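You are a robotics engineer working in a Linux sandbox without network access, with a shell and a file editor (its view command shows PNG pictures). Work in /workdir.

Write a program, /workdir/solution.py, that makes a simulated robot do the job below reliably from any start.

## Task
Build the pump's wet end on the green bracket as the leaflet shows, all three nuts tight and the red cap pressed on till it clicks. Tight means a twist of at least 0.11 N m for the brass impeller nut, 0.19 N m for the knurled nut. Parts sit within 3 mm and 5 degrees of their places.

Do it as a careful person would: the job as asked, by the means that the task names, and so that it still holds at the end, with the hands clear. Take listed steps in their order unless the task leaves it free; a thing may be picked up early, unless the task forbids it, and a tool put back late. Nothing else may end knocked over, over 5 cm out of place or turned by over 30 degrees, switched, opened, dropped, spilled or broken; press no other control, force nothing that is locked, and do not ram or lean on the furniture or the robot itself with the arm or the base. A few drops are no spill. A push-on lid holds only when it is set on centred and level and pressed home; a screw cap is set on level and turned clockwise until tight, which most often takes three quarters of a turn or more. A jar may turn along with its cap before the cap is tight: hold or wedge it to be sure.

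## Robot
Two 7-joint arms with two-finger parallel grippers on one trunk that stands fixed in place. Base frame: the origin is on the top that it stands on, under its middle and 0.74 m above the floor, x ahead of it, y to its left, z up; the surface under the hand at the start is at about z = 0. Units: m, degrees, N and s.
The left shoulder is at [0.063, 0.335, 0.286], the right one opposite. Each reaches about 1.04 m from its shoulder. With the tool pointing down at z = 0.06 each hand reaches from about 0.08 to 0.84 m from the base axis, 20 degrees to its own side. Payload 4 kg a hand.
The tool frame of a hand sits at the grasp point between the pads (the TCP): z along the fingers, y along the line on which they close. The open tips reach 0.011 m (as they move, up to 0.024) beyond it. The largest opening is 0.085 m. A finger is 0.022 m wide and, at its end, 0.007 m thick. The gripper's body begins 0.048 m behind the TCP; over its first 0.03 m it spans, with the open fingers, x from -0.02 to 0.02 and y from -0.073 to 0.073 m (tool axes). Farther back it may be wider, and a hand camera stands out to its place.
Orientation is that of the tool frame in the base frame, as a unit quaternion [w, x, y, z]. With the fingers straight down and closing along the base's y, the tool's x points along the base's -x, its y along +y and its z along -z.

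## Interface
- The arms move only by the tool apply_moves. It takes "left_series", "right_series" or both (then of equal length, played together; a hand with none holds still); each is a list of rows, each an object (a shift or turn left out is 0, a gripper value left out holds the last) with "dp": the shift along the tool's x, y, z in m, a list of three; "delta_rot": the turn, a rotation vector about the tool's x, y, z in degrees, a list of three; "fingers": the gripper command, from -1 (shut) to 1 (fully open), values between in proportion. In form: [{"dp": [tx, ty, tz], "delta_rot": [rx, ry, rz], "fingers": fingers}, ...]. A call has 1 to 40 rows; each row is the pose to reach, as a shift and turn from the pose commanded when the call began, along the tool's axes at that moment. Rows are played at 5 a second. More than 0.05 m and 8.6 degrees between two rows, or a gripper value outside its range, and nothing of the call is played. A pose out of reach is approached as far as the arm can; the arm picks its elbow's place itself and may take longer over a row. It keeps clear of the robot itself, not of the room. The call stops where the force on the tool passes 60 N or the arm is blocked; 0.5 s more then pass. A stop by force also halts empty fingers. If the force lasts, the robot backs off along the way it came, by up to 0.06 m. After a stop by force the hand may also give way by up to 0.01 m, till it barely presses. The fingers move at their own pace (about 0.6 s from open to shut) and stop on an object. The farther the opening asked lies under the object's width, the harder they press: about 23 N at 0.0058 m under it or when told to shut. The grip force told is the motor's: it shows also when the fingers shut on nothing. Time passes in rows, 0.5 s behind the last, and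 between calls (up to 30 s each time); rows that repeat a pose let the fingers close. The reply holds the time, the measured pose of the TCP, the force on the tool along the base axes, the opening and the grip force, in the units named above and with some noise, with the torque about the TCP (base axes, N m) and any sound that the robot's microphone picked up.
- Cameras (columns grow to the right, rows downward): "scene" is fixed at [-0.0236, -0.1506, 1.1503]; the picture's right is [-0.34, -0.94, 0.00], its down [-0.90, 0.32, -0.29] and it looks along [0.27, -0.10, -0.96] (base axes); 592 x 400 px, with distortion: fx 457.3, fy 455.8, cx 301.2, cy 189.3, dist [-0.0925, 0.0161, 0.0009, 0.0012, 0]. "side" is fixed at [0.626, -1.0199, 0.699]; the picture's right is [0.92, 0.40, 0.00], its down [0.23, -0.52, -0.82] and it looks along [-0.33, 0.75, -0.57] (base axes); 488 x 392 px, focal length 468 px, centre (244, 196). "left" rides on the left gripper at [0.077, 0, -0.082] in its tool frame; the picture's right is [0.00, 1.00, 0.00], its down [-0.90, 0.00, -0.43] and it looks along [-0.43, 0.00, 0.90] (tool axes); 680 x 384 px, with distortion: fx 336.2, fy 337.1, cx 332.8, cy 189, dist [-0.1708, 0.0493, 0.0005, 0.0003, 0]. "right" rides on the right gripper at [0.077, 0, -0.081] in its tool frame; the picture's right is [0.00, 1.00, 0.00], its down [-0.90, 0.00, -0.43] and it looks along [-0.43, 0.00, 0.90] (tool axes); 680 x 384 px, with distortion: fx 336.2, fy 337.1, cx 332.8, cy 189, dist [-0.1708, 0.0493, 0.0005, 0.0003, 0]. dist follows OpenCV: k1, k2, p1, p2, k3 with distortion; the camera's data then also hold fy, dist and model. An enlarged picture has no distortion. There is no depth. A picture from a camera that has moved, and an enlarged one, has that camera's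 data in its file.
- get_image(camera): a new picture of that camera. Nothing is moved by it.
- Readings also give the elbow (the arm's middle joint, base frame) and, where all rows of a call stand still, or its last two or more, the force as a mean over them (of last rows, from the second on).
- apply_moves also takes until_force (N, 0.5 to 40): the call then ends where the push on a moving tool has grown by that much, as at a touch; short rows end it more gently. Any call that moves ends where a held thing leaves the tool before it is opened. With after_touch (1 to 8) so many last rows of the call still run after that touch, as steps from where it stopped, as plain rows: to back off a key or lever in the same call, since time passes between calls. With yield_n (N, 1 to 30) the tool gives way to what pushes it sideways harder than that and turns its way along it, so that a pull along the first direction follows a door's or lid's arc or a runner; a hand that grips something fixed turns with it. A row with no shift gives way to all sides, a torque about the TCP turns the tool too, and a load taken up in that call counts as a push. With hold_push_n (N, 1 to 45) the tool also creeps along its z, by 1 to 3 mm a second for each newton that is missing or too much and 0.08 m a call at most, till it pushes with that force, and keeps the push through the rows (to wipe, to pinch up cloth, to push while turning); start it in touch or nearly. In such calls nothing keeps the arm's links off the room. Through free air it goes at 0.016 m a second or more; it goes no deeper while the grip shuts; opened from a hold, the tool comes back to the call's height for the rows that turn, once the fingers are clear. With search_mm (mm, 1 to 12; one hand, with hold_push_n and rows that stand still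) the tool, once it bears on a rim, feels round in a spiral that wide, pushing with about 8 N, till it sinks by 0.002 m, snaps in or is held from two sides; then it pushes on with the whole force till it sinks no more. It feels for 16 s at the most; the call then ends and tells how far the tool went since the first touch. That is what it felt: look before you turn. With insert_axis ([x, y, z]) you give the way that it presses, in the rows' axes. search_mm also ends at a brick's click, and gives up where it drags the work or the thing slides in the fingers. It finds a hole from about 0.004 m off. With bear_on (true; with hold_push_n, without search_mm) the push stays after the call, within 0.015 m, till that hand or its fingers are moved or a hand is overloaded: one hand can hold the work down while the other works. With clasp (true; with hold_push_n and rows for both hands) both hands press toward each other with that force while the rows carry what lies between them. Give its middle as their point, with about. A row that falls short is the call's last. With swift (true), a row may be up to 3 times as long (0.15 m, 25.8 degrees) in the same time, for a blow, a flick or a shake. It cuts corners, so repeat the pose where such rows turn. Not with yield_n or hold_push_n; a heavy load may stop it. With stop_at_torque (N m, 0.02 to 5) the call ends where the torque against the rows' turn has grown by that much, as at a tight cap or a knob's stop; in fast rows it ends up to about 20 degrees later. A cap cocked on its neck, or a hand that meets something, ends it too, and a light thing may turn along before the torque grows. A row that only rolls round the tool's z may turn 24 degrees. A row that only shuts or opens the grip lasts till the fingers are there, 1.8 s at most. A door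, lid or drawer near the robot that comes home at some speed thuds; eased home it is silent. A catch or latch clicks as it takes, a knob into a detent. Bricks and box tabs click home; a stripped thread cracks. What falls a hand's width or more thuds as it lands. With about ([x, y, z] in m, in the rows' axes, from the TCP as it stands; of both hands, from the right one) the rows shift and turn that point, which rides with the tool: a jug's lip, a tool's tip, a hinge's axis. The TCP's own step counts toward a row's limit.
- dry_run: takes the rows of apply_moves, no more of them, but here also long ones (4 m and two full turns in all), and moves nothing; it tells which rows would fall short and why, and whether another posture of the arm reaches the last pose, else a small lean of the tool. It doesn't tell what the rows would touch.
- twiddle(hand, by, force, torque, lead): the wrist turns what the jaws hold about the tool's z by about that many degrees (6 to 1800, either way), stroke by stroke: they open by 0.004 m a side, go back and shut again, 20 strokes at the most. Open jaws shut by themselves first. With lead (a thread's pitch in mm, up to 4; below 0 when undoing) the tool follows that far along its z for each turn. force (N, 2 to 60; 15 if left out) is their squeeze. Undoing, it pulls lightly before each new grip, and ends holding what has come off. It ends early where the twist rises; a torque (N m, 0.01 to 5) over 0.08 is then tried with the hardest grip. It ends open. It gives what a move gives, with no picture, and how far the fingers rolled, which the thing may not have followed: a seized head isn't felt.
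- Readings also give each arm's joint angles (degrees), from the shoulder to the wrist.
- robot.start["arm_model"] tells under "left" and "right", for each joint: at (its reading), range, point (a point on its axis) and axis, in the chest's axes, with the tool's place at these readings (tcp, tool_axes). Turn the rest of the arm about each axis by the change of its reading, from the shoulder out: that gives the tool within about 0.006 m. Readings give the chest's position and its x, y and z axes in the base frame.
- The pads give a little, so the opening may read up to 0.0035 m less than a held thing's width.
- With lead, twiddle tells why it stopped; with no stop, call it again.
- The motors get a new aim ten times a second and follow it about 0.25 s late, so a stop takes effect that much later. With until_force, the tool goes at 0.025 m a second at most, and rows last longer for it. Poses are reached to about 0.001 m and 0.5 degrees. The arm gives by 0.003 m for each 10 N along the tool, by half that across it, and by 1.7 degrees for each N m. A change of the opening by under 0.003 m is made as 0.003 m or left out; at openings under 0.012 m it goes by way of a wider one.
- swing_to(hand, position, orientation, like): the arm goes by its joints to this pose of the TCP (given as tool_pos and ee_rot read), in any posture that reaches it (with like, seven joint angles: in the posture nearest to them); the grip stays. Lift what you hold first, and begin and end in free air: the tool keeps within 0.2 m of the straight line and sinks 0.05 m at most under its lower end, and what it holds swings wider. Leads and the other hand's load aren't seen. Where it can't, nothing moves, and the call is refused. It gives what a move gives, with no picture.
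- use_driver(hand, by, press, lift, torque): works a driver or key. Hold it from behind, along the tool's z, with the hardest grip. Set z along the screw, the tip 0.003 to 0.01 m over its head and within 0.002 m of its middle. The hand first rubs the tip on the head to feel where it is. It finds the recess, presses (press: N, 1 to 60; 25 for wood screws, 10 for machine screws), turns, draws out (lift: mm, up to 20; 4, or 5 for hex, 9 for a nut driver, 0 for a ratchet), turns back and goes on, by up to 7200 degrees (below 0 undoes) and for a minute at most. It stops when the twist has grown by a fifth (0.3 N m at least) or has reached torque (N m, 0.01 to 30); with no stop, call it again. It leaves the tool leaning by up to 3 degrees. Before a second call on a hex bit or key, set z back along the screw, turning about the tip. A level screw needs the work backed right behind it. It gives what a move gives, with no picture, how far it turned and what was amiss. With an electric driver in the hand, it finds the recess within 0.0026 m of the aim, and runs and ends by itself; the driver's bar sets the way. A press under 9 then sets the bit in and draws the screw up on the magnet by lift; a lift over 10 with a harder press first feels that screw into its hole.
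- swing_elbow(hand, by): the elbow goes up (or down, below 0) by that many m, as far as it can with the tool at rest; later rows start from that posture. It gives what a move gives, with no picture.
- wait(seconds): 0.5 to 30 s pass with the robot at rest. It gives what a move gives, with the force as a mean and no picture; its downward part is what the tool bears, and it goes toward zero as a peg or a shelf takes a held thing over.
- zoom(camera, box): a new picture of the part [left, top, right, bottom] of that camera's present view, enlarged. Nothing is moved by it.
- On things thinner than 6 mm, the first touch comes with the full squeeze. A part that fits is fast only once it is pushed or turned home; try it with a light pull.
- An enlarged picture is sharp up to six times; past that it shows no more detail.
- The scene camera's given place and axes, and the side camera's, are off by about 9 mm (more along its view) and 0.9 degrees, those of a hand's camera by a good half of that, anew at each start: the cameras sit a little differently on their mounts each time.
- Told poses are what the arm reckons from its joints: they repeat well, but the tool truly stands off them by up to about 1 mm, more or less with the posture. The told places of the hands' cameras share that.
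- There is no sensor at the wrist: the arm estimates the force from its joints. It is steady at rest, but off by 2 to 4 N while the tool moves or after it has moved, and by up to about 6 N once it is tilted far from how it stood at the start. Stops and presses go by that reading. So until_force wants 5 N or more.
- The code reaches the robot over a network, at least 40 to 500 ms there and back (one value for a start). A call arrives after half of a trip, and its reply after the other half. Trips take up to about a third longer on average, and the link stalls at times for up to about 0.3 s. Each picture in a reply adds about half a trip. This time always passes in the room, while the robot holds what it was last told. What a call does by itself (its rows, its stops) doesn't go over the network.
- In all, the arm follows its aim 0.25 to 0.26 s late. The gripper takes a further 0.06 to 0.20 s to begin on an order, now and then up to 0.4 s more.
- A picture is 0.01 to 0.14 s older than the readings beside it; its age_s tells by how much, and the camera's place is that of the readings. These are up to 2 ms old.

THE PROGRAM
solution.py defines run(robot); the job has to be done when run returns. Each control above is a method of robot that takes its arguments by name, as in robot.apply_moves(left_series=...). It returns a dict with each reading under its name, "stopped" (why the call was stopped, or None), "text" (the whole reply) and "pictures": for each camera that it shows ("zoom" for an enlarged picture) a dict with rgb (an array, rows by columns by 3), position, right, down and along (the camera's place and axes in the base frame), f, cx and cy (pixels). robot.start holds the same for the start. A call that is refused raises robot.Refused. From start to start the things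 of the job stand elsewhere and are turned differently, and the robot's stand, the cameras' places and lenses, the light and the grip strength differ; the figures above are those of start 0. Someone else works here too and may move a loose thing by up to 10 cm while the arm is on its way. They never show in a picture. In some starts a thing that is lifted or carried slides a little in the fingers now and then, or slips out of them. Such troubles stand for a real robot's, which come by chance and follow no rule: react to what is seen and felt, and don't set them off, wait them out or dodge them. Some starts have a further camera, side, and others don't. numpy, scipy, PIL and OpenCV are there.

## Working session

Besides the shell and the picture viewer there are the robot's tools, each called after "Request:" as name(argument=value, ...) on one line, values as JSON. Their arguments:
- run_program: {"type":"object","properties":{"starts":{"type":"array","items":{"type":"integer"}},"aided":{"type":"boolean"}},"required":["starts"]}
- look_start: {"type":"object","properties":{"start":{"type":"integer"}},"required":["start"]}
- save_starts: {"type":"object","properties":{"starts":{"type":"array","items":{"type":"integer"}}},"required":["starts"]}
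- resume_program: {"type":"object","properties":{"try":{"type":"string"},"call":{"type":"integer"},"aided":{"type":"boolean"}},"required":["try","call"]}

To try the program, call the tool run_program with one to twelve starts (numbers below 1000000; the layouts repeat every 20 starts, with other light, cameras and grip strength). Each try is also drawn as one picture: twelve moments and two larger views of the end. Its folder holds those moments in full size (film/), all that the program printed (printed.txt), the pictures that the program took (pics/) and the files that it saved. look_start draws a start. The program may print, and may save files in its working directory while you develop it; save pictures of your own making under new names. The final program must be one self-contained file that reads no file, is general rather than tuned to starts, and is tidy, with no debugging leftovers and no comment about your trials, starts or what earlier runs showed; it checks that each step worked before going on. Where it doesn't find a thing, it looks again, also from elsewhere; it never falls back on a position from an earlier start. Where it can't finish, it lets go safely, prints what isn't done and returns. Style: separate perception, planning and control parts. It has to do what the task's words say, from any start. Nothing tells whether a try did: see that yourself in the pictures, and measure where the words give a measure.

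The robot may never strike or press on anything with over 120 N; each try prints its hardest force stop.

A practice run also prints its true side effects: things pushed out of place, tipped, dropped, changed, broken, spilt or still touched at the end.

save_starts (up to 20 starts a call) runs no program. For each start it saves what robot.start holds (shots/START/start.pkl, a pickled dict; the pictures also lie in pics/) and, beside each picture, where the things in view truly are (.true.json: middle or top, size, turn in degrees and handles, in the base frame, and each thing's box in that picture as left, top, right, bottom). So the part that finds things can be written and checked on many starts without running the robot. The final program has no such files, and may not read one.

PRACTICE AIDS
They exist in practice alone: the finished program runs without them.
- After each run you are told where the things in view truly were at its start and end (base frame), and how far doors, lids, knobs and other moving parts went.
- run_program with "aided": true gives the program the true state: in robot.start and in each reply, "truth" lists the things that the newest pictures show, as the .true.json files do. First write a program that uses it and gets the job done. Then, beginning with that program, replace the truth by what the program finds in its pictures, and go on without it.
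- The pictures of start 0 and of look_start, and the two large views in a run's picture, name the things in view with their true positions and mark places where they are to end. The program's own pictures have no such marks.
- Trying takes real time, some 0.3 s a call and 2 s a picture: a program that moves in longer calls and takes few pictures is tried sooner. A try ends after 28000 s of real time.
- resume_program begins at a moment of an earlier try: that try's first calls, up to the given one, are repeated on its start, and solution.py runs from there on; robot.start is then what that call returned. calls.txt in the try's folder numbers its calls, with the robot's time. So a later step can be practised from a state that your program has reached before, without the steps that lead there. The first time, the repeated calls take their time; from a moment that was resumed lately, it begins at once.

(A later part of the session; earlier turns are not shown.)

View /workdir/tmp/a.png

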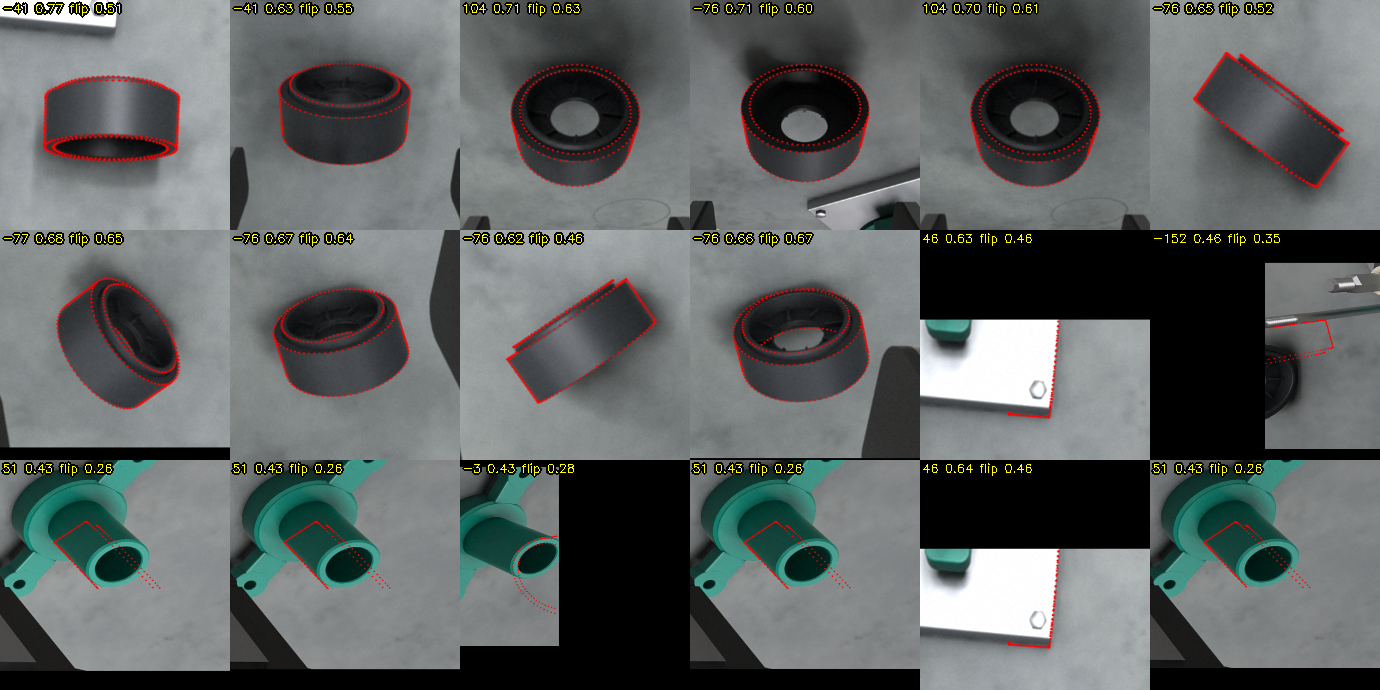

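```bash
cd /workdir && sed -n '/^class View/,$p' src/c_vision.py; cat tmp/t7.py
```

```text
class View:
    """A picture with the pose of its camera, the pose of the tool that carried it, and what hides the scene."""

    def __init__(self, picture, camera, tool=None):
        self.rgb, self.lens, self.camera, self.tool = picture["rgb"], Lens(picture), camera, tool
        self.clear = np.ones(self.rgb.shape[:2], np.uint8)
        self._tones, self._fields = {}, {}

    def pixels(self, points):
        return self.lens.pixels(self.camera.into(points))

    def scale(self, point):
        """Pixels to the metre at that point."""
        return self.lens.focal[0] / max(self.camera.into(point)[2], 1e-3)

    def cover(self, points):
        """Marks the picture as blocked inside the outline of these points."""
        ahead = points[self.camera.into(points)[:, 2] > 0.01]
        if len(ahead) >= 3:
            outline = cv2.convexHull(np.clip(self.pixels(ahead), -20000, 20000).astype(np.int32))
            cv2.fillConvexPoly(self.clear, outline, 0)

    def shows(self, pixels):
        return self.lens.holds(pixels) & (sample(self.clear, pixels) > 0)

    def colours(self, points):
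        """The colours of those of the points that are in sight."""
        pixels = self.pixels(points)
        return sample(self.rgb, pixels)[self.shows(pixels)].astype(float)

    def tone(self, blur=1.0):
        """The smoothed picture, its shadows lifted so that edges count alike in light and dark."""
        if blur not in self._tones:
            self._tones[blur] = cv2.GaussianBlur(16 * np.sqrt(self.rgb.astype(np.float32) + 4), (0, 0), blur)
        return self._tones[blur]

    def field(self, blur=1.0):
        if blur not in self._fields:
            self._fields[blur] = edge_field(self.tone(blur), 3.5 / blur)
        return self._fields[blur]

    def edges(self, shape, pose):
        """The shape's edge points that are in sight: in its own frame, as pixels, and their normals in the picture."""
        points, tangents = shape.edges_seen_from(pose.into(self.camera.p))
        pixels = self.pixels(pose.out(points))
        along = self.pixels(pose.out(points + tangents * 0.1 * MM)) - pixels
        along /= np.linalg.norm(along, axis=1, keepdims=True) + 1e-12
        seen = self.shows(pixels)
        return points[seen], pixels[seen], (along[:, ::-1] * [-1, 1])[seen]

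    def agreement(self, pixels, normals, blur=1.0):
        """From 0 to 1: how clearly an edge with each normal runs through each pixel."""
        doubled = np.stack([normals[:, 0] ** 2 - normals[:, 1] ** 2, 2 * normals[:, 0] * normals[:, 1]], -1)
        return np.clip((sample(self.field(blur), pixels) * doubled).sum(-1), 0, 1) ** 3

    def nearest_edges(self, pixels, normals, reach):
        """How far along each normal the likeliest edge lies (pixels), and a weight for it."""
        steps = np.arange(-np.ceil(reach) - 1.5, np.ceil(reach) + 1.6, 0.5)
        track = pixels[:, None] + normals[:, None] * steps[:, None]
        sideways = (normals[:, ::-1] * [-1, 1])[:, None]
        profile = sum(sample(self.tone(), track + sideways * k) for k in (-1.5, 0, 1.5)) / 3
        slope, steps = np.linalg.norm(profile[:, 2:] - profile[:, :-2], axis=-1), steps[1:-1]
        peak = (slope[:, 1:-1] >= slope[:, :-2]) & (slope[:, 1:-1] > slope[:, 2:])
        worth = peak * slope[:, 1:-1] / (slope[:, 1:-1] + 8) * np.exp(-(steps[1:-1] / reach) ** 2)
        rows, best = np.arange(len(pixels)), worth.argmax(1) + 1
        before, top, after = (slope[rows, best + k] for k in (-1, 0, 1))
        offset = steps[best] + 0.25 * np.clip((before - after) / np.minimum(before - 2 * top + after, -1e-6), -1, 1)
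        return offset, (worth.max(1) > 0) * self.agreement(pixels + normals * offset[:, None], normals)


def match_score(views, shape, pose):
    """From 0 to 1: the share of the shape's edges in sight that the pictures bear out."""
    scores = []
    for view in views:
        _, pixels, normals = view.edges(shape, pose)
        slack = max(0.6, 0.2 * MM * view.scale(pose.p))
        scores.append(np.max([view.agreement(pixels + normals * k * slack, normals) for k in (-1, 0, 1)], axis=0))
    scores = np.concatenate(scores)
    return float(scores.sum() / max(len(scores), 0.3 * len(shape.points) * len(views)))


def best_of(views, shape, pose, shifts, turns=(0.0,), grain=0.5 * MM):
    """The pose that fits best among the given shifts (parent frame) and turns about the shape's own axis."""
    best, best_score = pose, -1.0
    for angle in turns:
        turned, scores = pose.nudged([0, 0, 0, 0, 0, angle]), np.zeros(len(shifts))
        for view in views:
            points, _, normals = view.edges(shape, turned)
            if len(points):
                blur = max(1.0, round(0.6 * grain * view.scale(pose.p)))
                pixels = view.pixels(turned.out(points) + shifts[:, None])
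                scores += (view.agreement(pixels, normals, blur) * view.shows(pixels)).mean(1)
        if scores.max() > best_score:
            best, best_score = turned.shifted(shifts[scores.argmax()]), scores.max()
    return best


def shift_grid(span, step, axes=np.eye(3)[:2]):
    """Shifts of up to span along the two axes."""
    ticks = np.arange(-round(span / step), round(span / step) + 1) * step
    return np.stack(np.meshgrid(ticks, ticks), -1).reshape(-1, 2) @ axes


def refine(views, shape, pose, slack, reaches=(1.2, 0.6, 0.4)):
    """Draws the shape onto the nearest edges, looking as far as each reach (mm) in turn.

    slack says how far each of the pose's three shifts (mm) and turns (degrees) may be off; 0 holds one fixed.
    """
    slack = np.array(slack, float)
    free, step = np.flatnonzero(slack), np.zeros(6)
    for reach in reaches:
        pairs = []
        for view in views:
            points, pixels, normals = view.edges(shape, pose.nudged(step))
            if len(points):
                scale = view.scale(pose.p) * MM
                offset, weight = view.nearest_edges(pixels, normals, max(1.5, reach * scale))
                spread = max(0.5, scale * max(0.12, reach / 4))
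                pairs.append((view, points, pixels + normals * offset[:, None], normals / spread, weight))
        if not pairs:
            break

        def misses(step):
            moved = pose.nudged(step)
            return np.concatenate([((v.pixels(moved.out(p)) - goal) * n).sum(1) for v, p, goal, n, _ in pairs])

        weights, miss = np.concatenate([pair[-1] for pair in pairs]), misses(step)
        slopes = np.stack([(misses(step + 0.01 * np.eye(6)[i]) - miss) / 0.01 for i in free], 1)
        change = np.zeros(len(free))
        for _ in range(8):
            trust = 0.25 * weights / (1 + (miss + slopes @ change) ** 2)
            normal = slopes.T @ (slopes * trust[:, None]) + np.diag(slack[free] ** -2)
            change = -np.linalg.solve(normal, slopes.T @ (trust * miss) + step[free] / slack[free] ** 2)
        step[free] += change
    return pose.nudged(step)


def zoom_box(pixels, size, most=6.0):
    """The part of a picture, shaped like the whole, that holds these pixels and is enlarged so many times at most."""
    low, high = pixels.min(0), pixels.max(0)
    half = size / 2 * np.clip(((high - low) / size).max(), 1 / most, 1)
    middle = np.clip((low + high) / 2, half, size - half)
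    return [int(round(value)) for value in (*(middle - half), *(middle + half))]


def tile_boxes(size, share=0.58):
    """Four overlapping parts that make up a picture."""
    (w, h), (x, y) = np.round(size * share), size - np.round(size * share)
    return [[int(left), int(top), int(left + w), int(top + h)] for top in (0, y) for left in (0, x)]


exec(open('/workdir/dev/ov.py').read()); import collections
C=collections.Counter(); I=[]
def test(s,v,k,p,down):
    fam=next((f for f in LOOK_ALIKES if k in f),())
    r=recognise(v,[Thing(k,p)],4*MM,[x for x in PARTS+TIPPED if x.part is k and (down or not x.lies) or x in fam])
    ang=round(np.degrees(np.arctan2(length((v.camera.p-p.p)[:2]),v.camera.p[2])))
    key=(k.name,down,r and r.kind.part is k and round(r.kind.attitude.tilt)); C[key]+=1
    if key[2]!=180*down or key[2] is False:
        I.append(tag(tag(crop(v,p,k,160,overlay(v,r.kind.shape if r else None,r.pose if r else None)),f"{s} {k.name[:6]} {down} -> {r and r.kind.name[:4]} {r and round(r.kind.attitude.tilt)}"),f"{r and round(r.score,2)} a{ang} d{v.camera.p[2]:.2f}",26))
n=0
for e in loadall(26)+loadall(21):
    if e['tag']!='rec' or 'kind' not in e or e.get('lie',0)==90: continue
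    k=KINDS[e['kind']]; p=Pose(*e['pose'])
    if k not in (CHAMBER,DIFFUSER,SPRING,CERAMIC): continue
    down=0
    if e['start']==53 and k is SPRING: n+=1; down=int(n>6)
    if e['start']==52 and k is CHAMBER: down=int(p.p[1]<.15)
    if e['start']==51 and k is SPRING and C[k.name,0,0]>25: continue
    test(e['start'],unpack(e),k,p,down)
for e in loadall(26):
    if e['tag']=='rec' and e['start']==52 and length(e['guesses'][0][1][0][:2]-[.077,-.261])<.003: test(52,unpack(e),DIFFUSER,Pose([.073,-.25,0]),1)
for e in loadall(24)+loadall(25):
    if e['tag']=='tip' and e['truth'] and e['truth']['tilt']>170 and e['kind']!='knurled nut': test(0,unpack(e),KINDS[e['kind']],Pose(np.array(e['truth']['centre'])*[1,1,0]),1)
print(sorted(C.items(),key=str)); sheet(I[:50],cols=10,size=(160,160))
```

```bash
cd /workdir; wc -l src/*; cat src/a_geometry.py src/b_catalogue.py
```

```text
   211 src/a_geometry.py
   254 src/b_catalogue.py
   198 src/c_vision.py
   271 src/d_finding.py
   459 src/e_planning.py
   242 src/f_hands.py
   242 src/g_crew.py
   410 src/h_job.py
  2287 total
"""Builds the pump's wet end on the green bracket, in the order that the leaflet gives.

The file has five parts: geometry, the catalogue of parts, perception, planning and control.
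Lengths are in metres and angles in degrees, unless a name or a comment says otherwise.
"""
from contextlib import suppress
from dataclasses import dataclass, replace
from functools import lru_cache, partial
from itertools import chain, combinations, islice, product, takewhile

import cv2
import numpy as np
from scipy.optimize import least_squares
from scipy.spatial.distance import cdist
from scipy.spatial.transform import Rotation

MM = 0.001
UP = np.array([0.0, 0.0, 1.0])
SIDES = ("left", "right")


# ======================================================================================
# Geometry
# ======================================================================================

def wrap(angle, period=360.0):
    """The equivalent angle that is nearest to zero."""
    return (angle + period / 2) % period - period / 2


def heading(vector):
    return float(np.degrees(np.arctan2(vector[1], vector[0])))


def direction(angle):
    return np.array([np.cos(np.radians(angle)), np.sin(np.radians(angle)), 0.0])


def turn(rotvec):
    """The matrix of a rotation vector in degrees."""
    return cv2.Rodrigues(np.radians(np.asarray(rotvec, float)))[0]


def rotvec_of(matrix):
    return Rotation.from_matrix(matrix).as_rotvec(degrees=True)


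def nearest_rotation(matrix):
    u, _, vt = np.linalg.svd(np.asarray(matrix, float))
    return u @ vt


def length(vector):
    return float(np.linalg.norm(vector))


class Pose:
    """A frame: its origin p and its axes, the columns of R."""

    def __init__(self, p=(0.0, 0.0, 0.0), R=np.eye(3)):
        self.p, self.R = np.array(p, float), np.array(R, float)

    @staticmethod
    def upright(p, yaw=0.0):
        return Pose(p, turn(UP * yaw))

    @staticmethod
    def tool(p, yaw, lean=0.0):
        """A tool that points down, its camera behind it as seen along yaw, leaning about its closing line."""
        return Pose(p, turn(UP * yaw) @ turn([0, 180 + lean, 0]))

    def __matmul__(self, other):
        return Pose(self.p + self.R @ other.p, self.R @ other.R)

    def inverse(self):
        return Pose(-self.R.T @ self.p, self.R.T)

    def out(self, points):
        """Points of this frame, given in its parent."""
        return np.asarray(points, float) @ self.R.T + self.p

    def into(self, points):
        """Points of the parent, given in this frame."""
        return (np.asarray(points, float) - self.p) @ self.R

    def shifted(self, by):
        return Pose(self.p + by, self.R)

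    def at_height(self, z):
        return Pose([self.p[0], self.p[1], z], self.R)

    def nudged(self, step):
        """Moved by three shifts (mm) and three turns (degrees) along its own axes."""
        return self @ Pose(np.asarray(step[:3]) * MM, turn(step[3:6]))

    @property
    def yaw(self):
        return heading(self.R[:, 1]) - 90.0

    @property
    def tilt(self):
        return float(np.degrees(np.arccos(np.clip(self.R[2, 2], -1, 1))))


def box_points(low, high, spacing=np.inf):
    """A grid of points that fills a box; only its corners if no spacing is given."""
    axes = [np.linspace(a, b, max(2, int(np.ceil(abs(b - a) / spacing)) + 1)) for a, b in zip(low, high)]
    return np.stack(np.meshgrid(*axes), -1).reshape(-1, 3)


def box_gaps(points, low, high):
    """About how far each point is outside a box."""
    return np.maximum(low - points, points - high).max(1)


def ring_points(radius, height, count=24):
    return np.array([direction(360 * i / count) * radius + UP * height for i in range(count)])


class Shape:
    """The edges that a thing shows to a camera and the upright tubes that make its body (given in mm)."""

    def __init__(self):
        self.points, self.tangents = np.zeros((0, 3)), np.zeros((0, 3))
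        self.flanks, self.tubes = [], []

    def _add(self, points, tangents):
        self.points = np.vstack([self.points, points * MM])
        self.tangents = np.vstack([self.tangents, tangents])
        return self

    def arc(self, r, z, start, end, at=(0, 0)):
        count = int(np.clip(r * 4, 24, 72) * (end - start) / 360)
        a = np.radians(start + (np.arange(count) + 0.5) * (end - start) / count)
        return self._add(np.c_[at[0] + r * np.cos(a), at[1] + r * np.sin(a), np.full(count, z)],
                         np.c_[-np.sin(a), np.cos(a), np.zeros(count)])

    def circle(self, r, z, at=(0, 0)):
        return self.arc(r, z, 0, 360, at)

    def line(self, a, b, count):
        a, b = np.array(a, float), np.array(b, float)
        share = (np.arange(count)[:, None] + 1) / (count + 1)
        return self._add(a + share * (b - a), np.tile((b - a) / length(b - a), (count, 1)))

    def hexagon(self, across_flats, z, count=6):
        """A regular hexagon with a corner on the x axis."""
        corners = [direction(60 * i) * across_flats / np.sqrt(3) + UP * z for i in range(7)]
        for a, b in zip(corners, corners[1:]):
            self.line(a, b, count)
        return self

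    def flank(self, r, z0, z1, count, at=(0, 0)):
        """The two outlines of an upright cylinder."""
        self.flanks.append((np.array(at) * MM, r * MM, np.linspace(z0, z1, count) * MM))
        return self

    def drum(self, r, z0, z1):
        return self.circle(r, z0).circle(r, z1).flank(r, z0 + 1, z1 - 1, int(z1 - z0))

    def tube(self, inner, outer, z0, z1, at=(0, 0)):
        self.tubes.append(np.array([*at, inner, outer, z0, z1]) * MM)
        return self

    def among(self, others):
        """The same edges, hidden also by other shapes, each given with its upright pose in this one's frame."""
        shape = Shape()
        shape.points, shape.tangents, shape.flanks = self.points, self.tangents, self.flanks
        shape.tubes = self.tubes + [np.r_[pose.out([*tube[:2], 0])[:2], tube[2:4], tube[4:] + pose.p[2]]
                                    for other, pose in others for tube in other.tubes]
        return shape

    def hides(self, points, eye, margin=0.3 * MM):
        """Whether the body stands between each point and the eye."""
        ray = eye - points
        rise = np.where(np.abs(ray[:, 2]) < 1e-9, 1e-9, ray[:, 2])
        flat = ray[:, :2]
        hidden = np.zeros(len(points), bool)
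        for x, y, inner, outer, z0, z1 in self.tubes:
            span = np.clip([(z0 + margin - points[:, 2]) / rise, (z1 - margin - points[:, 2]) / rise], 0, 1)
            first, last = span.min(0), span.max(0)
            start = points[:, :2] - [x, y]
            closest = np.clip(-(start * flat).sum(1) / ((flat ** 2).sum(1) + 1e-12), first, last)
            near, at_first, at_last = (np.linalg.norm(start + flat * t[:, None], axis=1) for t in (closest, first, last))
            in_wall = np.maximum(at_first, at_last) > inner + margin if inner else True
            hidden |= (last > first) & (near < outer - margin) & in_wall
        return hidden

    def edges_seen_from(self, eye):
        points, tangents = [self.points], [self.tangents]
        for at, r, heights in self.flanks:
            toward = eye[:2] - at
            spread = np.degrees(np.arccos(min(1.0, r / max(length(toward), 1e-9))))
            for angle in (heading(toward) - spread, heading(toward) + spread):
                points.append(np.r_[at, 0] + direction(angle) * r + heights[:, None] * UP)
                tangents.append(np.tile(UP, (len(heights), 1)))
        points, tangents = np.vstack(points), np.vstack(tangents)
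        seen = ~self.hides(points, eye)
        return points[seen], tangents[seen]


class TippedShape:
    """A shape that lies in an attitude of its own within an upright frame; an upright tube round it stands for its body."""

    def __init__(self, shape, attitude, radius, height):
        self.shape, self.attitude, self.points = shape, attitude, attitude.out(shape.points)
        self.tubes = [np.array([0, 0, 0, radius, 0, height])]

    def edges_seen_from(self, eye):
        points, tangents = self.shape.edges_seen_from(self.attitude.into(eye))
        return self.attitude.out(points), tangents @ self.attitude.R.T
# ======================================================================================
# Catalogue: the parts, the bracket and the gripper
# ======================================================================================

@dataclass(frozen=True, eq=False)
class Kind:
    """A kind of part. Its frame stands under its middle, at its foot."""
    name: str
    shape: Shape
    rings: tuple         # (radius, height) of the circles that give it away from afar
    face: tuple          # (radius, height) of a ring on its top that shows its colour
    colour: str
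    radius: float
    height: float
    grip_width: float
    grip_level: float    # how far above its foot the finger tips end
    period: float = 0.0  # the turn after which it fits again; 0 if it is round
    mark: Shape = None   # edges that tell it from what looks like it
    mark_worth: float = 0.25  # how much it adds to the score if the mark shows
    dark_foot: bool = False  # whether it stands on a ring of black rubber
    faint: bool = False  # whether it may hardly stand out from the bench
    flats: bool = False  # whether it is taken across the flats of a hexagon
    lean: float = 0.0    # how far a hand has to lean to bring it down past the tip of the shaft
    attitude: Pose = Pose()  # the pose of the part itself in this frame
    waist: float = 0.0   # the point of the part's own axis under which this frame stands

    @property
    def part(self):
        """The kind that it is when it stands upright."""
        return self

    @property
    def lies(self):
        """Whether it lies on its side."""
        return 45 < self.attitude.tilt < 170

    @property
    def pillars(self):
        """Its body as upright cylinders: x, y, radius and top."""
        return [(x, y, outer, top) for x, y, _, outer, _, top in self.shape.tubes]

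    @property
    def hull(self):
        """Points all round its body."""
        return np.vstack([ring_points(outer, z, 12) + [x, y, 0] for x, y, _, outer, *ends in self.shape.tubes for z in ends])


@dataclass(frozen=True, eq=False)
class TippedKind(Kind):
    """A part that has fallen over. Unless it is upside down, its top points along the frame's x."""
    part: Kind = None


def tipped(kind, tilts, waist, width, edges, mark=None, spin=0.0):
    """The part at rest at each of the tilts, showing these edges. It is taken at a waist of this width (both in mm)."""
    for tilt in tilts:
        R = turn([0, tilt, 0]) @ turn(UP * spin)
        hull = (kind.hull - UP * waist * MM) @ R.T
        raised, radius, height = -hull[:, 2].min(), np.linalg.norm(hull[:, :2], axis=1).max(), np.ptp(hull[:, 2])
        attitude = Pose(UP * raised - R[:, 2] * waist * MM, R)
        shape, its_mark = (part and TippedShape(part.among([(kind.shape, Pose())]), attitude, radius, height) for part in (edges, mark))
        lies = tilt < 180
        yield TippedKind(kind.name, shape, (), (), kind.colour, radius, height, width * MM, max(1.5 * MM, raised - 9 * MM),
                         period=360 * lies, mark=its_mark, mark_worth=0.06 if lies else 0.35,
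                         faint=lies and kind in (CHAMBER, *NUTS), attitude=attitude, waist=waist * MM, part=kind)


def metres(*values):
    return tuple(np.array(values) * MM)


STUD_TOP = 130 * MM
SHAFT_TOP = 136 * MM
INLET_TOP = 156 * MM


def cover_shape():
    shape = Shape().circle(12.7, 54).circle(17, 53.4).circle(30, 13.5).tube(12.7, 17, 0, 54).tube(12.7, 30, 0, 13.5)
    for sign in (1, -1):
        ear = (52 * sign, 0)
        shape.circle(3.7, 16, ear).arc(11, 15.5, 90 - 90 * sign - 115, 90 - 90 * sign + 115, ear)
        shape.tube(3.7, 11, 6, 15.5, ear).tube(0, 9, 6, 14.5, (37 * sign, 0))
        for y in (9, -9):
            shape.line((30 * sign, y, 14.5), (45 * sign, y, 14.5), 6)
    return shape.flank(17, 20, 50, 6)


def brass_nut_shape():
    shape = Shape().hexagon(16, 12).hexagon(16, 0).circle(7.4, 14).tube(0, 8, 0, 12).tube(0, 7.4, 12, 14)
    for i in range(6):
        corner = direction(60 * i) * 16 / np.sqrt(3)
        shape.line(corner, corner + UP * 12, 4)
    return shape


def brass_nut_flank():
    """The nut as it lies on a flat: the edges of its upper half, and its dome."""
    shape = Shape().circle(4, 0).tube(0, 8.6, 0, 12).arc(7, 14.3, 60, 240)
    corners = [direction(angle) * 16 / np.sqrt(3) for angle in (60, 120, 180, 240)]
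    for a, b in zip(corners, corners[1:]):
        shape.line(a, b, 7).line(a + UP * 12, b + UP * 12, 7)
    for corner in corners:
        shape.line(corner, corner + UP * 12, 9)
    for side in (direction(60), direction(240)):
        shape.line(side * 7.6 + UP * 12, side * 7 + UP * 14.3, 3).line(side * 7 + UP * 14.3, side * 3.5 + UP * 16.5, 5)
    return shape.line(direction(60) * 3.5 + UP * 16.5, direction(240) * 3.5 + UP * 16.5, 5)


def knurled_nut_shape():
    """The flat lands of its 24 teeth, on the top face, under the chamfer and at the lower end."""
    shape = Shape().tube(0, 11.6, 5, 17).tube(0, 12.3, 5, 16).tube(0, 7.8, 0, 5)
    for r, z in ((11.6, 17), (12.45, 16), (12.45, 5)):
        for tooth in range(0, 360, 15):
            shape.line(direction(tooth - 3.75) * r + UP * z, direction(tooth + 3.75) * r + UP * z, 2)
    return shape


def knurled_nut_flank():
    """The nut from its side, where the grooves between its teeth show best."""
    shape = Shape().drum(12.3, 5.5, 16.5).drum(7.9, 0, 5).circle(3.3, 0)
    for tooth in range(0, 360, 12):
        shape.line(direction(tooth) * 12.3 + UP * 5, direction(tooth) * 12.3 + UP * 17, 7)
    return shape


def bracket_shape():
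    """The bracket on its plate. Its x axis runs through the studs, and the brass outlet points along its -y."""
    shape = Shape().circle(39.3, 33.8).circle(46.3, 12.4).circle(23, 36).circle(3, 136).circle(4, 134.3)
    shape.tube(0, 39.3, 12, 33.8).tube(0, 46.3, 9, 12.4).tube(0, 5.5, 34, 124).tube(0, 4, 124, 134.3)
    corners = [(89.3, 59.3, 9.4), (-89.3, 59.3, 9.4), (-89.3, -59.3, 9.4), (89.3, -59.3, 9.4)]
    for a, b in zip(corners, corners[1:] + corners[:1]):
        shape.line(a, b, 30)
    for stud in ((52, 0), (-52, 0)):
        shape.flank(3, 45, 126, 16, stud).circle(1.9, 130, stud).tube(0, 3, 30, 129, stud).tube(0, 12, 20, 32, stud)
    return shape.flank(4, 126, 134, 5).tube(0, 13, 10, 34, (0, -48))


BRACKET = Kind("bracket", bracket_shape(), metres((39.3, 33.8), (24, 35)), metres(32, 34), "green", 108 * MM, SHAFT_TOP,
               0, 0, 360)
CERAMIC = Kind("ceramic seal ring",
               Shape().circle(6.5, 8.9).circle(13, 8.7).circle(13, 5).circle(13.1, 0).tube(6.4, 13, 0, 8.9),
               metres((6.5, 8.9), (13, 8.7)), metres(9.8, 9), "plain", 13 * MM, 9 * MM, 26 * MM, 1.5 * MM,
               mark=Shape().circle(6.5, 8.9), dark_foot=True)
SPRING = Kind("spring seal",
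              Shape().circle(6.3, 16.5).circle(12, 16.4).circle(11.9, 0).tube(6.3, 11.9, 0, 16.5),
              metres((6.3, 16.5), (12, 16.4)), metres(9.3, 16.5), "plain", 12 * MM, 16.5 * MM, 24 * MM, 2 * MM,
              mark=Shape().circle(6.3, 16.5), dark_foot=True)
CHAMBER = Kind("seal chamber",
               Shape().circle(22.6, 26.8).circle(30, 23.7).circle(30, 0).circle(26, 24).flank(30, 3, 21, 5)
               .tube(26, 30, 0, 23.7).tube(22.6, 25.5, 17.5, 26.8),
               metres((22.6, 26.8), (30, 23.7)), metres(28, 24), "plain", 30 * MM, 27 * MM, 60 * MM, 7 * MM, lean=20)
IMPELLER = Kind("impeller",
                Shape().circle(9.5, 21.7).circle(21.9, 2).hexagon(10.6, 22).tube(5.3, 9.5, 0, 22).tube(5.3, 21.9, 0, 2),
                metres((9.5, 21.7), (21.9, 2)), metres(7.8, 22), "plain", 22 * MM, 22 * MM, 18 * MM, 11.5 * MM, 60,
                mark=Shape().circle(9.5, 21.7).flank(9.5, 12, 20, 8), flats=True)
DIFFUSER = Kind("diffuser ring",
                Shape().circle(22.6, 24.7).circle(30, 21.9).circle(30, 0).circle(26, 22).circle(11.7, 15.9)
                .flank(30, 3, 19, 5).tube(26, 30, 0, 21.9).tube(22.6, 25.5, 12.5, 24.7),
                metres((30, 21.9), (11.7, 15.9)), metres(28, 22), "plain", 30 * MM, 25 * MM, 60 * MM, 14 * MM,
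                mark=Shape().circle(11.7, 15.9).tube(22.6, 25, 0, 24.7))
BRASS_NUT = Kind("brass nut", brass_nut_shape(),
                 metres((7.4, 14), (8.6, 10)), metres(4.5, 15.5), "brass", 9.2 * MM, 16.5 * MM, 16 * MM, 2 * MM, 60,
                 flats=True)
COVER = Kind("inlet cover", cover_shape(),
             metres((12.7, 54), (30, 13.5)), metres(15, 54), "green", 63 * MM, 54 * MM, 34 * MM, 30 * MM, 180)
KNURLED_NUT = Kind("knurled nut", knurled_nut_shape(),
                   metres((11.8, 16.5), (12.2, 5)), metres(7, 17), "plain", 12.5 * MM, 17 * MM, 24.8 * MM, 4.5 * MM, 15,
                   faint=True)
CAP = Kind("red cap",
           Shape().circle(20.2, 14.3).circle(20.3, 0).flank(20.3, 2, 12, 4).tube(0, 20.2, 0, 14.3),
           metres((20.2, 14.3),), metres(12, 15), "red", 20.5 * MM, 15 * MM, 40.5 * MM, 3 * MM)

PARTS = (CERAMIC, SPRING, CHAMBER, IMPELLER, DIFFUSER, BRASS_NUT, COVER, KNURLED_NUT, CAP)
NUTS = (BRASS_NUT, KNURLED_NUT)
CASINGS = (CHAMBER, DIFFUSER, COVER)  # these are not guided by the shaft, but drop over a low spigot
TIPPED = (*tipped(CERAMIC, (92, 180), 4.5, 26, Shape().drum(13, 0, 8.7).circle(13, 5).circle(6.5, 8.9).circle(6.6, 0)),
          *tipped(SPRING, (90, 180), 8, 24, Shape().drum(11.9, 0, 16.4).circle(11.9, 4).circle(6.3, 16.5).circle(6.3, 0)),
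          *tipped(CHAMBER, (90, 180), 12, 60, Shape().drum(30, 0, 23.7).circle(25, 26.8).circle(26, 0).circle(22.6, 17.5)),
          *tipped(DIFFUSER, (90,), 11, 60, Shape().drum(30, 0, 21.9).circle(25, 24.7).circle(26, 0)),
          *tipped(DIFFUSER, (180,), 11, 60, Shape().drum(30, 0, 21.9).circle(26, 0).circle(12.9, 12.5), Shape().circle(12.9, 12.5)),
          *tipped(IMPELLER, (90, 133, 180), 2, 44, Shape().circle(21.9, 0).circle(5.7, 0).circle(9.5, 21.7).flank(9.5, 10, 21, 10)),
          *tipped(BRASS_NUT, (90,), 6, 18, brass_nut_flank(), spin=30),
          *tipped(COVER, (108,), 40, 34, cover_shape().circle(30, 0).circle(25.5, 0), spin=90),
          *tipped(KNURLED_NUT, (90,), 10.5, 24.8, knurled_nut_flank(), Shape().drum(7.9, 0, 5)),
          *tipped(KNURLED_NUT, (180,), 10.5, 24.8, Shape().circle(12, 5).circle(7.8, 0).circle(3.3, 0), Shape().circle(7.8, 0).circle(3.3, 0)),
          *tipped(CAP, (90, 180), 7.5, 40.5, Shape().drum(20.3, 0, 14.5).circle(17.4, 0), Shape().circle(17.4, 0)))


@dataclass(frozen=True, eq=False)
class Step:
    """A step of the leaflet: a part, and its seat in the bracket's frame."""
    kind: Kind
    seat: Pose
    entry: float = SHAFT_TOP  # the height of the tip that the part goes over
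    pitch: float = 0.0        # of a nut's thread, in mm
    torque: float = 0.0       # the twist from which a nut counts as tight, in N m


def seat_at(x, z, yaw=0.0):
    return Pose.upright([x * MM, 0, z * MM], yaw)


STEPS = (Step(CERAMIC, seat_at(0, 34)),
         Step(SPRING, seat_at(0, 43)),
         Step(CHAMBER, seat_at(0, 34)),
         Step(IMPELLER, seat_at(0, 59.5, 30)),
         Step(DIFFUSER, seat_at(0, 58)),
         Step(IMPELLER, seat_at(0, 81.5, 30)),
         Step(DIFFUSER, seat_at(0, 80)),
         Step(IMPELLER, seat_at(0, 103.5, 30)),
         Step(BRASS_NUT, seat_at(0, 125), pitch=1.25, torque=0.11),
         Step(COVER, seat_at(0, 102)),
         Step(KNURLED_NUT, seat_at(52, 118), STUD_TOP, pitch=1.0, torque=0.19),
         Step(KNURLED_NUT, seat_at(-52, 118), STUD_TOP, pitch=1.0, torque=0.19),
         Step(CAP, seat_at(0, 144), INLET_TOP))
COVER_NUTS = [step for step in STEPS if step.kind is KNURLED_NUT]

# The leaflet's frame stands under its middle, with x along its foot and y toward its back.
LEAFLET_SIZE = np.array([0.42, 0.193, 0.265])
LEAFLET_FOOT = np.array([0, -LEAFLET_SIZE[1] / 2, 0])
LEAFLET_RISE = np.array([0, 0.153, LEAFLET_SIZE[2]])  # from its foot to its top edge
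# The wall with its sign rises right behind the leaflet, and cartons may line the wall on both sides, from this corner on.
CARTON_CORNER = np.array([0.37, -0.09, 0.125])
PLATE = np.array([[-0.09, -0.06, -0.012], [0.09, 0.06, 0.012]])  # the bracket's, in its frame

# The robot's own foot, its flange and its slanting post, as upright cylinders (x, y, radius and top), and the plate over the foot.
ROBOT_STAND = ((0, 0, 0.048, 0.11), (-0.09, 0, 0.04, 0.11), *((0.02 - 0.27 * top, 0, 0.028, top) for top in (0.18, 0.28, 0.38, 0.48, 0.6)))
STAND_PLATE = np.array([[-0.09, -0.026, 0.092], [0.075, 0.026, 0.112]])
FINGER_WIDTH = 22 * MM
WIDEST = 85 * MM
PALM_BEHIND_TCP = 48 * MM
HAND_BOXES = (((-0.02, -0.073, -0.078), (0.02, 0.073, -PALM_BEHIND_TCP)),  # the gripper's knuckles
              ((-0.038, -0.045, -0.15), (0.038, 0.045, -0.078)),           # its body
              ((0.038, -0.03, -0.125), (0.115, 0.03, -0.065)),             # the camera
              ((0.038, -0.055, -0.2), (0.1, 0.055, -0.125)),               # the housing over it
              ((-0.04, -0.04, -0.35), (0.04, 0.04, -0.15)))                # the wrist


def tip_reach(opening):
    """How far the finger tips stand beyond the TCP; they swing back as they open."""
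    return float(np.interp(opening, metres(0, 12, 26, 42, 60, 72, 85), metres(24.2, 24.2, 23.7, 22.2, 18.9, 15.7, 11.2)))


def finger_boxes(opening):
    """The pads and their links, as boxes (low corner, high corner) in the tool frame."""
    tip, half, boxes = tip_reach(opening), opening / 2, []
    for x, y0, y1, z0, z1 in ((FINGER_WIDTH / 2, half, half + 8 * MM, tip - 38 * MM, tip),
                              (8 * MM, half + 8 * MM, half + 14 * MM, tip - 38 * MM, tip - 6 * MM),
                              (14 * MM, half, half + 22 * MM, tip - 52 * MM, tip - 32 * MM),
                              (19 * MM, half, max(half + 30 * MM, 62 * MM), -PALM_BEHIND_TCP, tip - 44 * MM)):
        boxes += [((-x, sign * y0, z0), (x, sign * y1, z1)) for sign in (1, -1)]
    return boxes
```

```bash
cd /workdir; cat src/c_vision.py
```

```text
# ======================================================================================
# Perception: pictures, and fitting shapes to their edges
# ======================================================================================

class Lens:
    """Maps points in a camera's frame to pixels."""

    def __init__(self, picture):
        self.focal = np.array([picture["f"], picture.get("fy", picture["f"])], float)
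        self.centre = np.array([picture["cx"], picture["cy"]], float) - 0.5
        self.bend = np.array(picture.get("dist", np.zeros(5)), float)
        self.size = np.array(picture["rgb"].shape[1::-1])

    def pixels(self, points):
        depth = np.maximum(points[..., 2], 1e-3)
        x, y = np.clip(points[..., 0] / depth, -3, 3), np.clip(points[..., 1] / depth, -3, 3)
        if self.bend.any():
            k1, k2, p1, p2, k3 = self.bend
            r2 = np.minimum(x * x + y * y, 2.5)
            gain = 1 + r2 * (k1 + r2 * (k2 + r2 * k3))
            x, y = (x * gain + 2 * p1 * x * y + p2 * (r2 + 2 * x * x), y * gain + p1 * (r2 + 2 * y * y) + 2 * p2 * x * y)
        return np.stack([x, y], -1) * self.focal + self.centre

    def holds(self, pixels, border=2):
        return ((pixels >= border) & (pixels <= self.size - 1 - border)).all(-1)


def told_camera(picture):
    return Pose(picture["position"], nearest_rotation(np.c_[picture["right"], picture["down"], picture["along"]]))


def sample(image, pixels):
    """The image's values at any array of pixel positions."""
    flat = pixels.reshape(-1, 2).astype(np.float32)
    count, width = len(flat), 1024
    flat = np.vstack([flat, np.zeros((width - count % width, 2), np.float32)]).reshape(-1, width, 2)
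    values = cv2.remap(image, flat, None, cv2.INTER_LINEAR, borderMode=cv2.BORDER_REPLICATE)
    return values.reshape(-1, *image.shape[2:])[:count].reshape(*pixels.shape[:-1], *image.shape[2:])


def edge_field(tone, floor):
    """Per pixel, the direction of its edge as a doubled angle, of length 1 where the contrast is well over floor."""
    gx, gy = (cv2.Sobel(tone, cv2.CV_32F, *order, ksize=3, scale=1 / 8) for order in ((1, 0), (0, 1)))
    xx, xy, yy = (gx * gx).sum(-1), (gx * gy).sum(-1), (gy * gy).sum(-1)
    return np.dstack([xx - yy, 2 * xy]) / (xx + yy + floor ** 2)[..., None]


class View:
    """A picture with the pose of its camera, the pose of the tool that carried it, and what hides the scene."""

    def __init__(self, picture, camera, tool=None):
        self.rgb, self.lens, self.camera, self.tool = picture["rgb"], Lens(picture), camera, tool
        self.clear = np.ones(self.rgb.shape[:2], np.uint8)
        self._tones, self._fields = {}, {}

    def pixels(self, points):
        return self.lens.pixels(self.camera.into(points))

    def scale(self, point):
        """Pixels to the metre at that point."""
        return self.lens.focal[0] / max(self.camera.into(point)[2], 1e-3)

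    def cover(self, points):
        """Marks the picture as blocked inside the outline of these points."""
        ahead = points[self.camera.into(points)[:, 2] > 0.01]
        if len(ahead) >= 3:
            outline = cv2.convexHull(np.clip(self.pixels(ahead), -20000, 20000).astype(np.int32))
            cv2.fillConvexPoly(self.clear, outline, 0)

    def shows(self, pixels):
        return self.lens.holds(pixels) & (sample(self.clear, pixels) > 0)

    def colours(self, points):
        """The colours of those of the points that are in sight."""
        pixels = self.pixels(points)
        return sample(self.rgb, pixels)[self.shows(pixels)].astype(float)

    def tone(self, blur=1.0):
        """The smoothed picture, its shadows lifted so that edges count alike in light and dark."""
        if blur not in self._tones:
            self._tones[blur] = cv2.GaussianBlur(16 * np.sqrt(self.rgb.astype(np.float32) + 4), (0, 0), blur)
        return self._tones[blur]

    def field(self, blur=1.0):
        if blur not in self._fields:
            self._fields[blur] = edge_field(self.tone(blur), 3.5 / blur)
        return self._fields[blur]

    def edges(self, shape, pose):
        """The shape's edge points that are in sight: in its own frame, as pixels, and their normals in the picture."""
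        points, tangents = shape.edges_seen_from(pose.into(self.camera.p))
        pixels = self.pixels(pose.out(points))
        along = self.pixels(pose.out(points + tangents * 0.1 * MM)) - pixels
        along /= np.linalg.norm(along, axis=1, keepdims=True) + 1e-12
        seen = self.shows(pixels)
        return points[seen], pixels[seen], (along[:, ::-1] * [-1, 1])[seen]

    def agreement(self, pixels, normals, blur=1.0):
        """From 0 to 1: how clearly an edge with each normal runs through each pixel."""
        doubled = np.stack([normals[:, 0] ** 2 - normals[:, 1] ** 2, 2 * normals[:, 0] * normals[:, 1]], -1)
        return np.clip((sample(self.field(blur), pixels) * doubled).sum(-1), 0, 1) ** 3

    def nearest_edges(self, pixels, normals, reach):
        """How far along each normal the likeliest edge lies (pixels), and a weight for it."""
        steps = np.arange(-np.ceil(reach) - 1.5, np.ceil(reach) + 1.6, 0.5)
        track = pixels[:, None] + normals[:, None] * steps[:, None]
        sideways = (normals[:, ::-1] * [-1, 1])[:, None]
        profile = sum(sample(self.tone(), track + sideways * k) for k in (-1.5, 0, 1.5)) / 3
        slope, steps = np.linalg.norm(profile[:, 2:] - profile[:, :-2], axis=-1), steps[1:-1]
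        peak = (slope[:, 1:-1] >= slope[:, :-2]) & (slope[:, 1:-1] > slope[:, 2:])
        worth = peak * slope[:, 1:-1] / (slope[:, 1:-1] + 8) * np.exp(-(steps[1:-1] / reach) ** 2)
        rows, best = np.arange(len(pixels)), worth.argmax(1) + 1
        before, top, after = (slope[rows, best + k] for k in (-1, 0, 1))
        offset = steps[best] + 0.25 * np.clip((before - after) / np.minimum(before - 2 * top + after, -1e-6), -1, 1)
        return offset, (worth.max(1) > 0) * self.agreement(pixels + normals * offset[:, None], normals)


def match_score(views, shape, pose):
    """From 0 to 1: the share of the shape's edges in sight that the pictures bear out."""
    scores = []
    for view in views:
        _, pixels, normals = view.edges(shape, pose)
        slack = max(0.6, 0.2 * MM * view.scale(pose.p))
        scores.append(np.max([view.agreement(pixels + normals * k * slack, normals) for k in (-1, 0, 1)], axis=0))
    scores = np.concatenate(scores)
    return float(scores.sum() / max(len(scores), 0.3 * len(shape.points) * len(views)))


def best_of(views, shape, pose, shifts, turns=(0.0,), grain=0.5 * MM):
    """The pose that fits best among the given shifts (parent frame) and turns about the shape's own axis."""
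    best, best_score = pose, -1.0
    for angle in turns:
        turned, scores = pose.nudged([0, 0, 0, 0, 0, angle]), np.zeros(len(shifts))
        for view in views:
            points, _, normals = view.edges(shape, turned)
            if len(points):
                blur = max(1.0, round(0.6 * grain * view.scale(pose.p)))
                pixels = view.pixels(turned.out(points) + shifts[:, None])
                scores += (view.agreement(pixels, normals, blur) * view.shows(pixels)).mean(1)
        if scores.max() > best_score:
            best, best_score = turned.shifted(shifts[scores.argmax()]), scores.max()
    return best


def shift_grid(span, step, axes=np.eye(3)[:2]):
    """Shifts of up to span along the two axes."""
    ticks = np.arange(-round(span / step), round(span / step) + 1) * step
    return np.stack(np.meshgrid(ticks, ticks), -1).reshape(-1, 2) @ axes


def refine(views, shape, pose, slack, reaches=(1.2, 0.6, 0.4)):
    """Draws the shape onto the nearest edges, looking as far as each reach (mm) in turn.

    slack says how far each of the pose's three shifts (mm) and turns (degrees) may be off; 0 holds one fixed.
    """
    slack = np.array(slack, float)
    free, step = np.flatnonzero(slack), np.zeros(6)
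    for reach in reaches:
        pairs = []
        for view in views:
            points, pixels, normals = view.edges(shape, pose.nudged(step))
            if len(points):
                scale = view.scale(pose.p) * MM
                offset, weight = view.nearest_edges(pixels, normals, max(1.5, reach * scale))
                spread = max(0.5, scale * max(0.12, reach / 4))
                pairs.append((view, points, pixels + normals * offset[:, None], normals / spread, weight))
        if not pairs:
            break

        def misses(step):
            moved = pose.nudged(step)
            return np.concatenate([((v.pixels(moved.out(p)) - goal) * n).sum(1) for v, p, goal, n, _ in pairs])

        weights, miss = np.concatenate([pair[-1] for pair in pairs]), misses(step)
        slopes = np.stack([(misses(step + 0.01 * np.eye(6)[i]) - miss) / 0.01 for i in free], 1)
        change = np.zeros(len(free))
        for _ in range(8):
            trust = 0.25 * weights / (1 + (miss + slopes @ change) ** 2)
            normal = slopes.T @ (slopes * trust[:, None]) + np.diag(slack[free] ** -2)
            change = -np.linalg.solve(normal, slopes.T @ (trust * miss) + step[free] / slack[free] ** 2)
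        step[free] += change
    return pose.nudged(step)


def zoom_box(pixels, size, most=6.0):
    """The part of a picture, shaped like the whole, that holds these pixels and is enlarged so many times at most."""
    low, high = pixels.min(0), pixels.max(0)
    half = size / 2 * np.clip(((high - low) / size).max(), 1 / most, 1)
    middle = np.clip((low + high) / 2, half, size - half)
    return [int(round(value)) for value in (*(middle - half), *(middle + half))]


def tile_boxes(size, share=0.58):
    """Four overlapping parts that make up a picture."""
    (w, h), (x, y) = np.round(size * share), size - np.round(size * share)
    return [[int(left), int(top), int(left + w), int(top + h)] for top in (0, y) for left in (0, x)]
```

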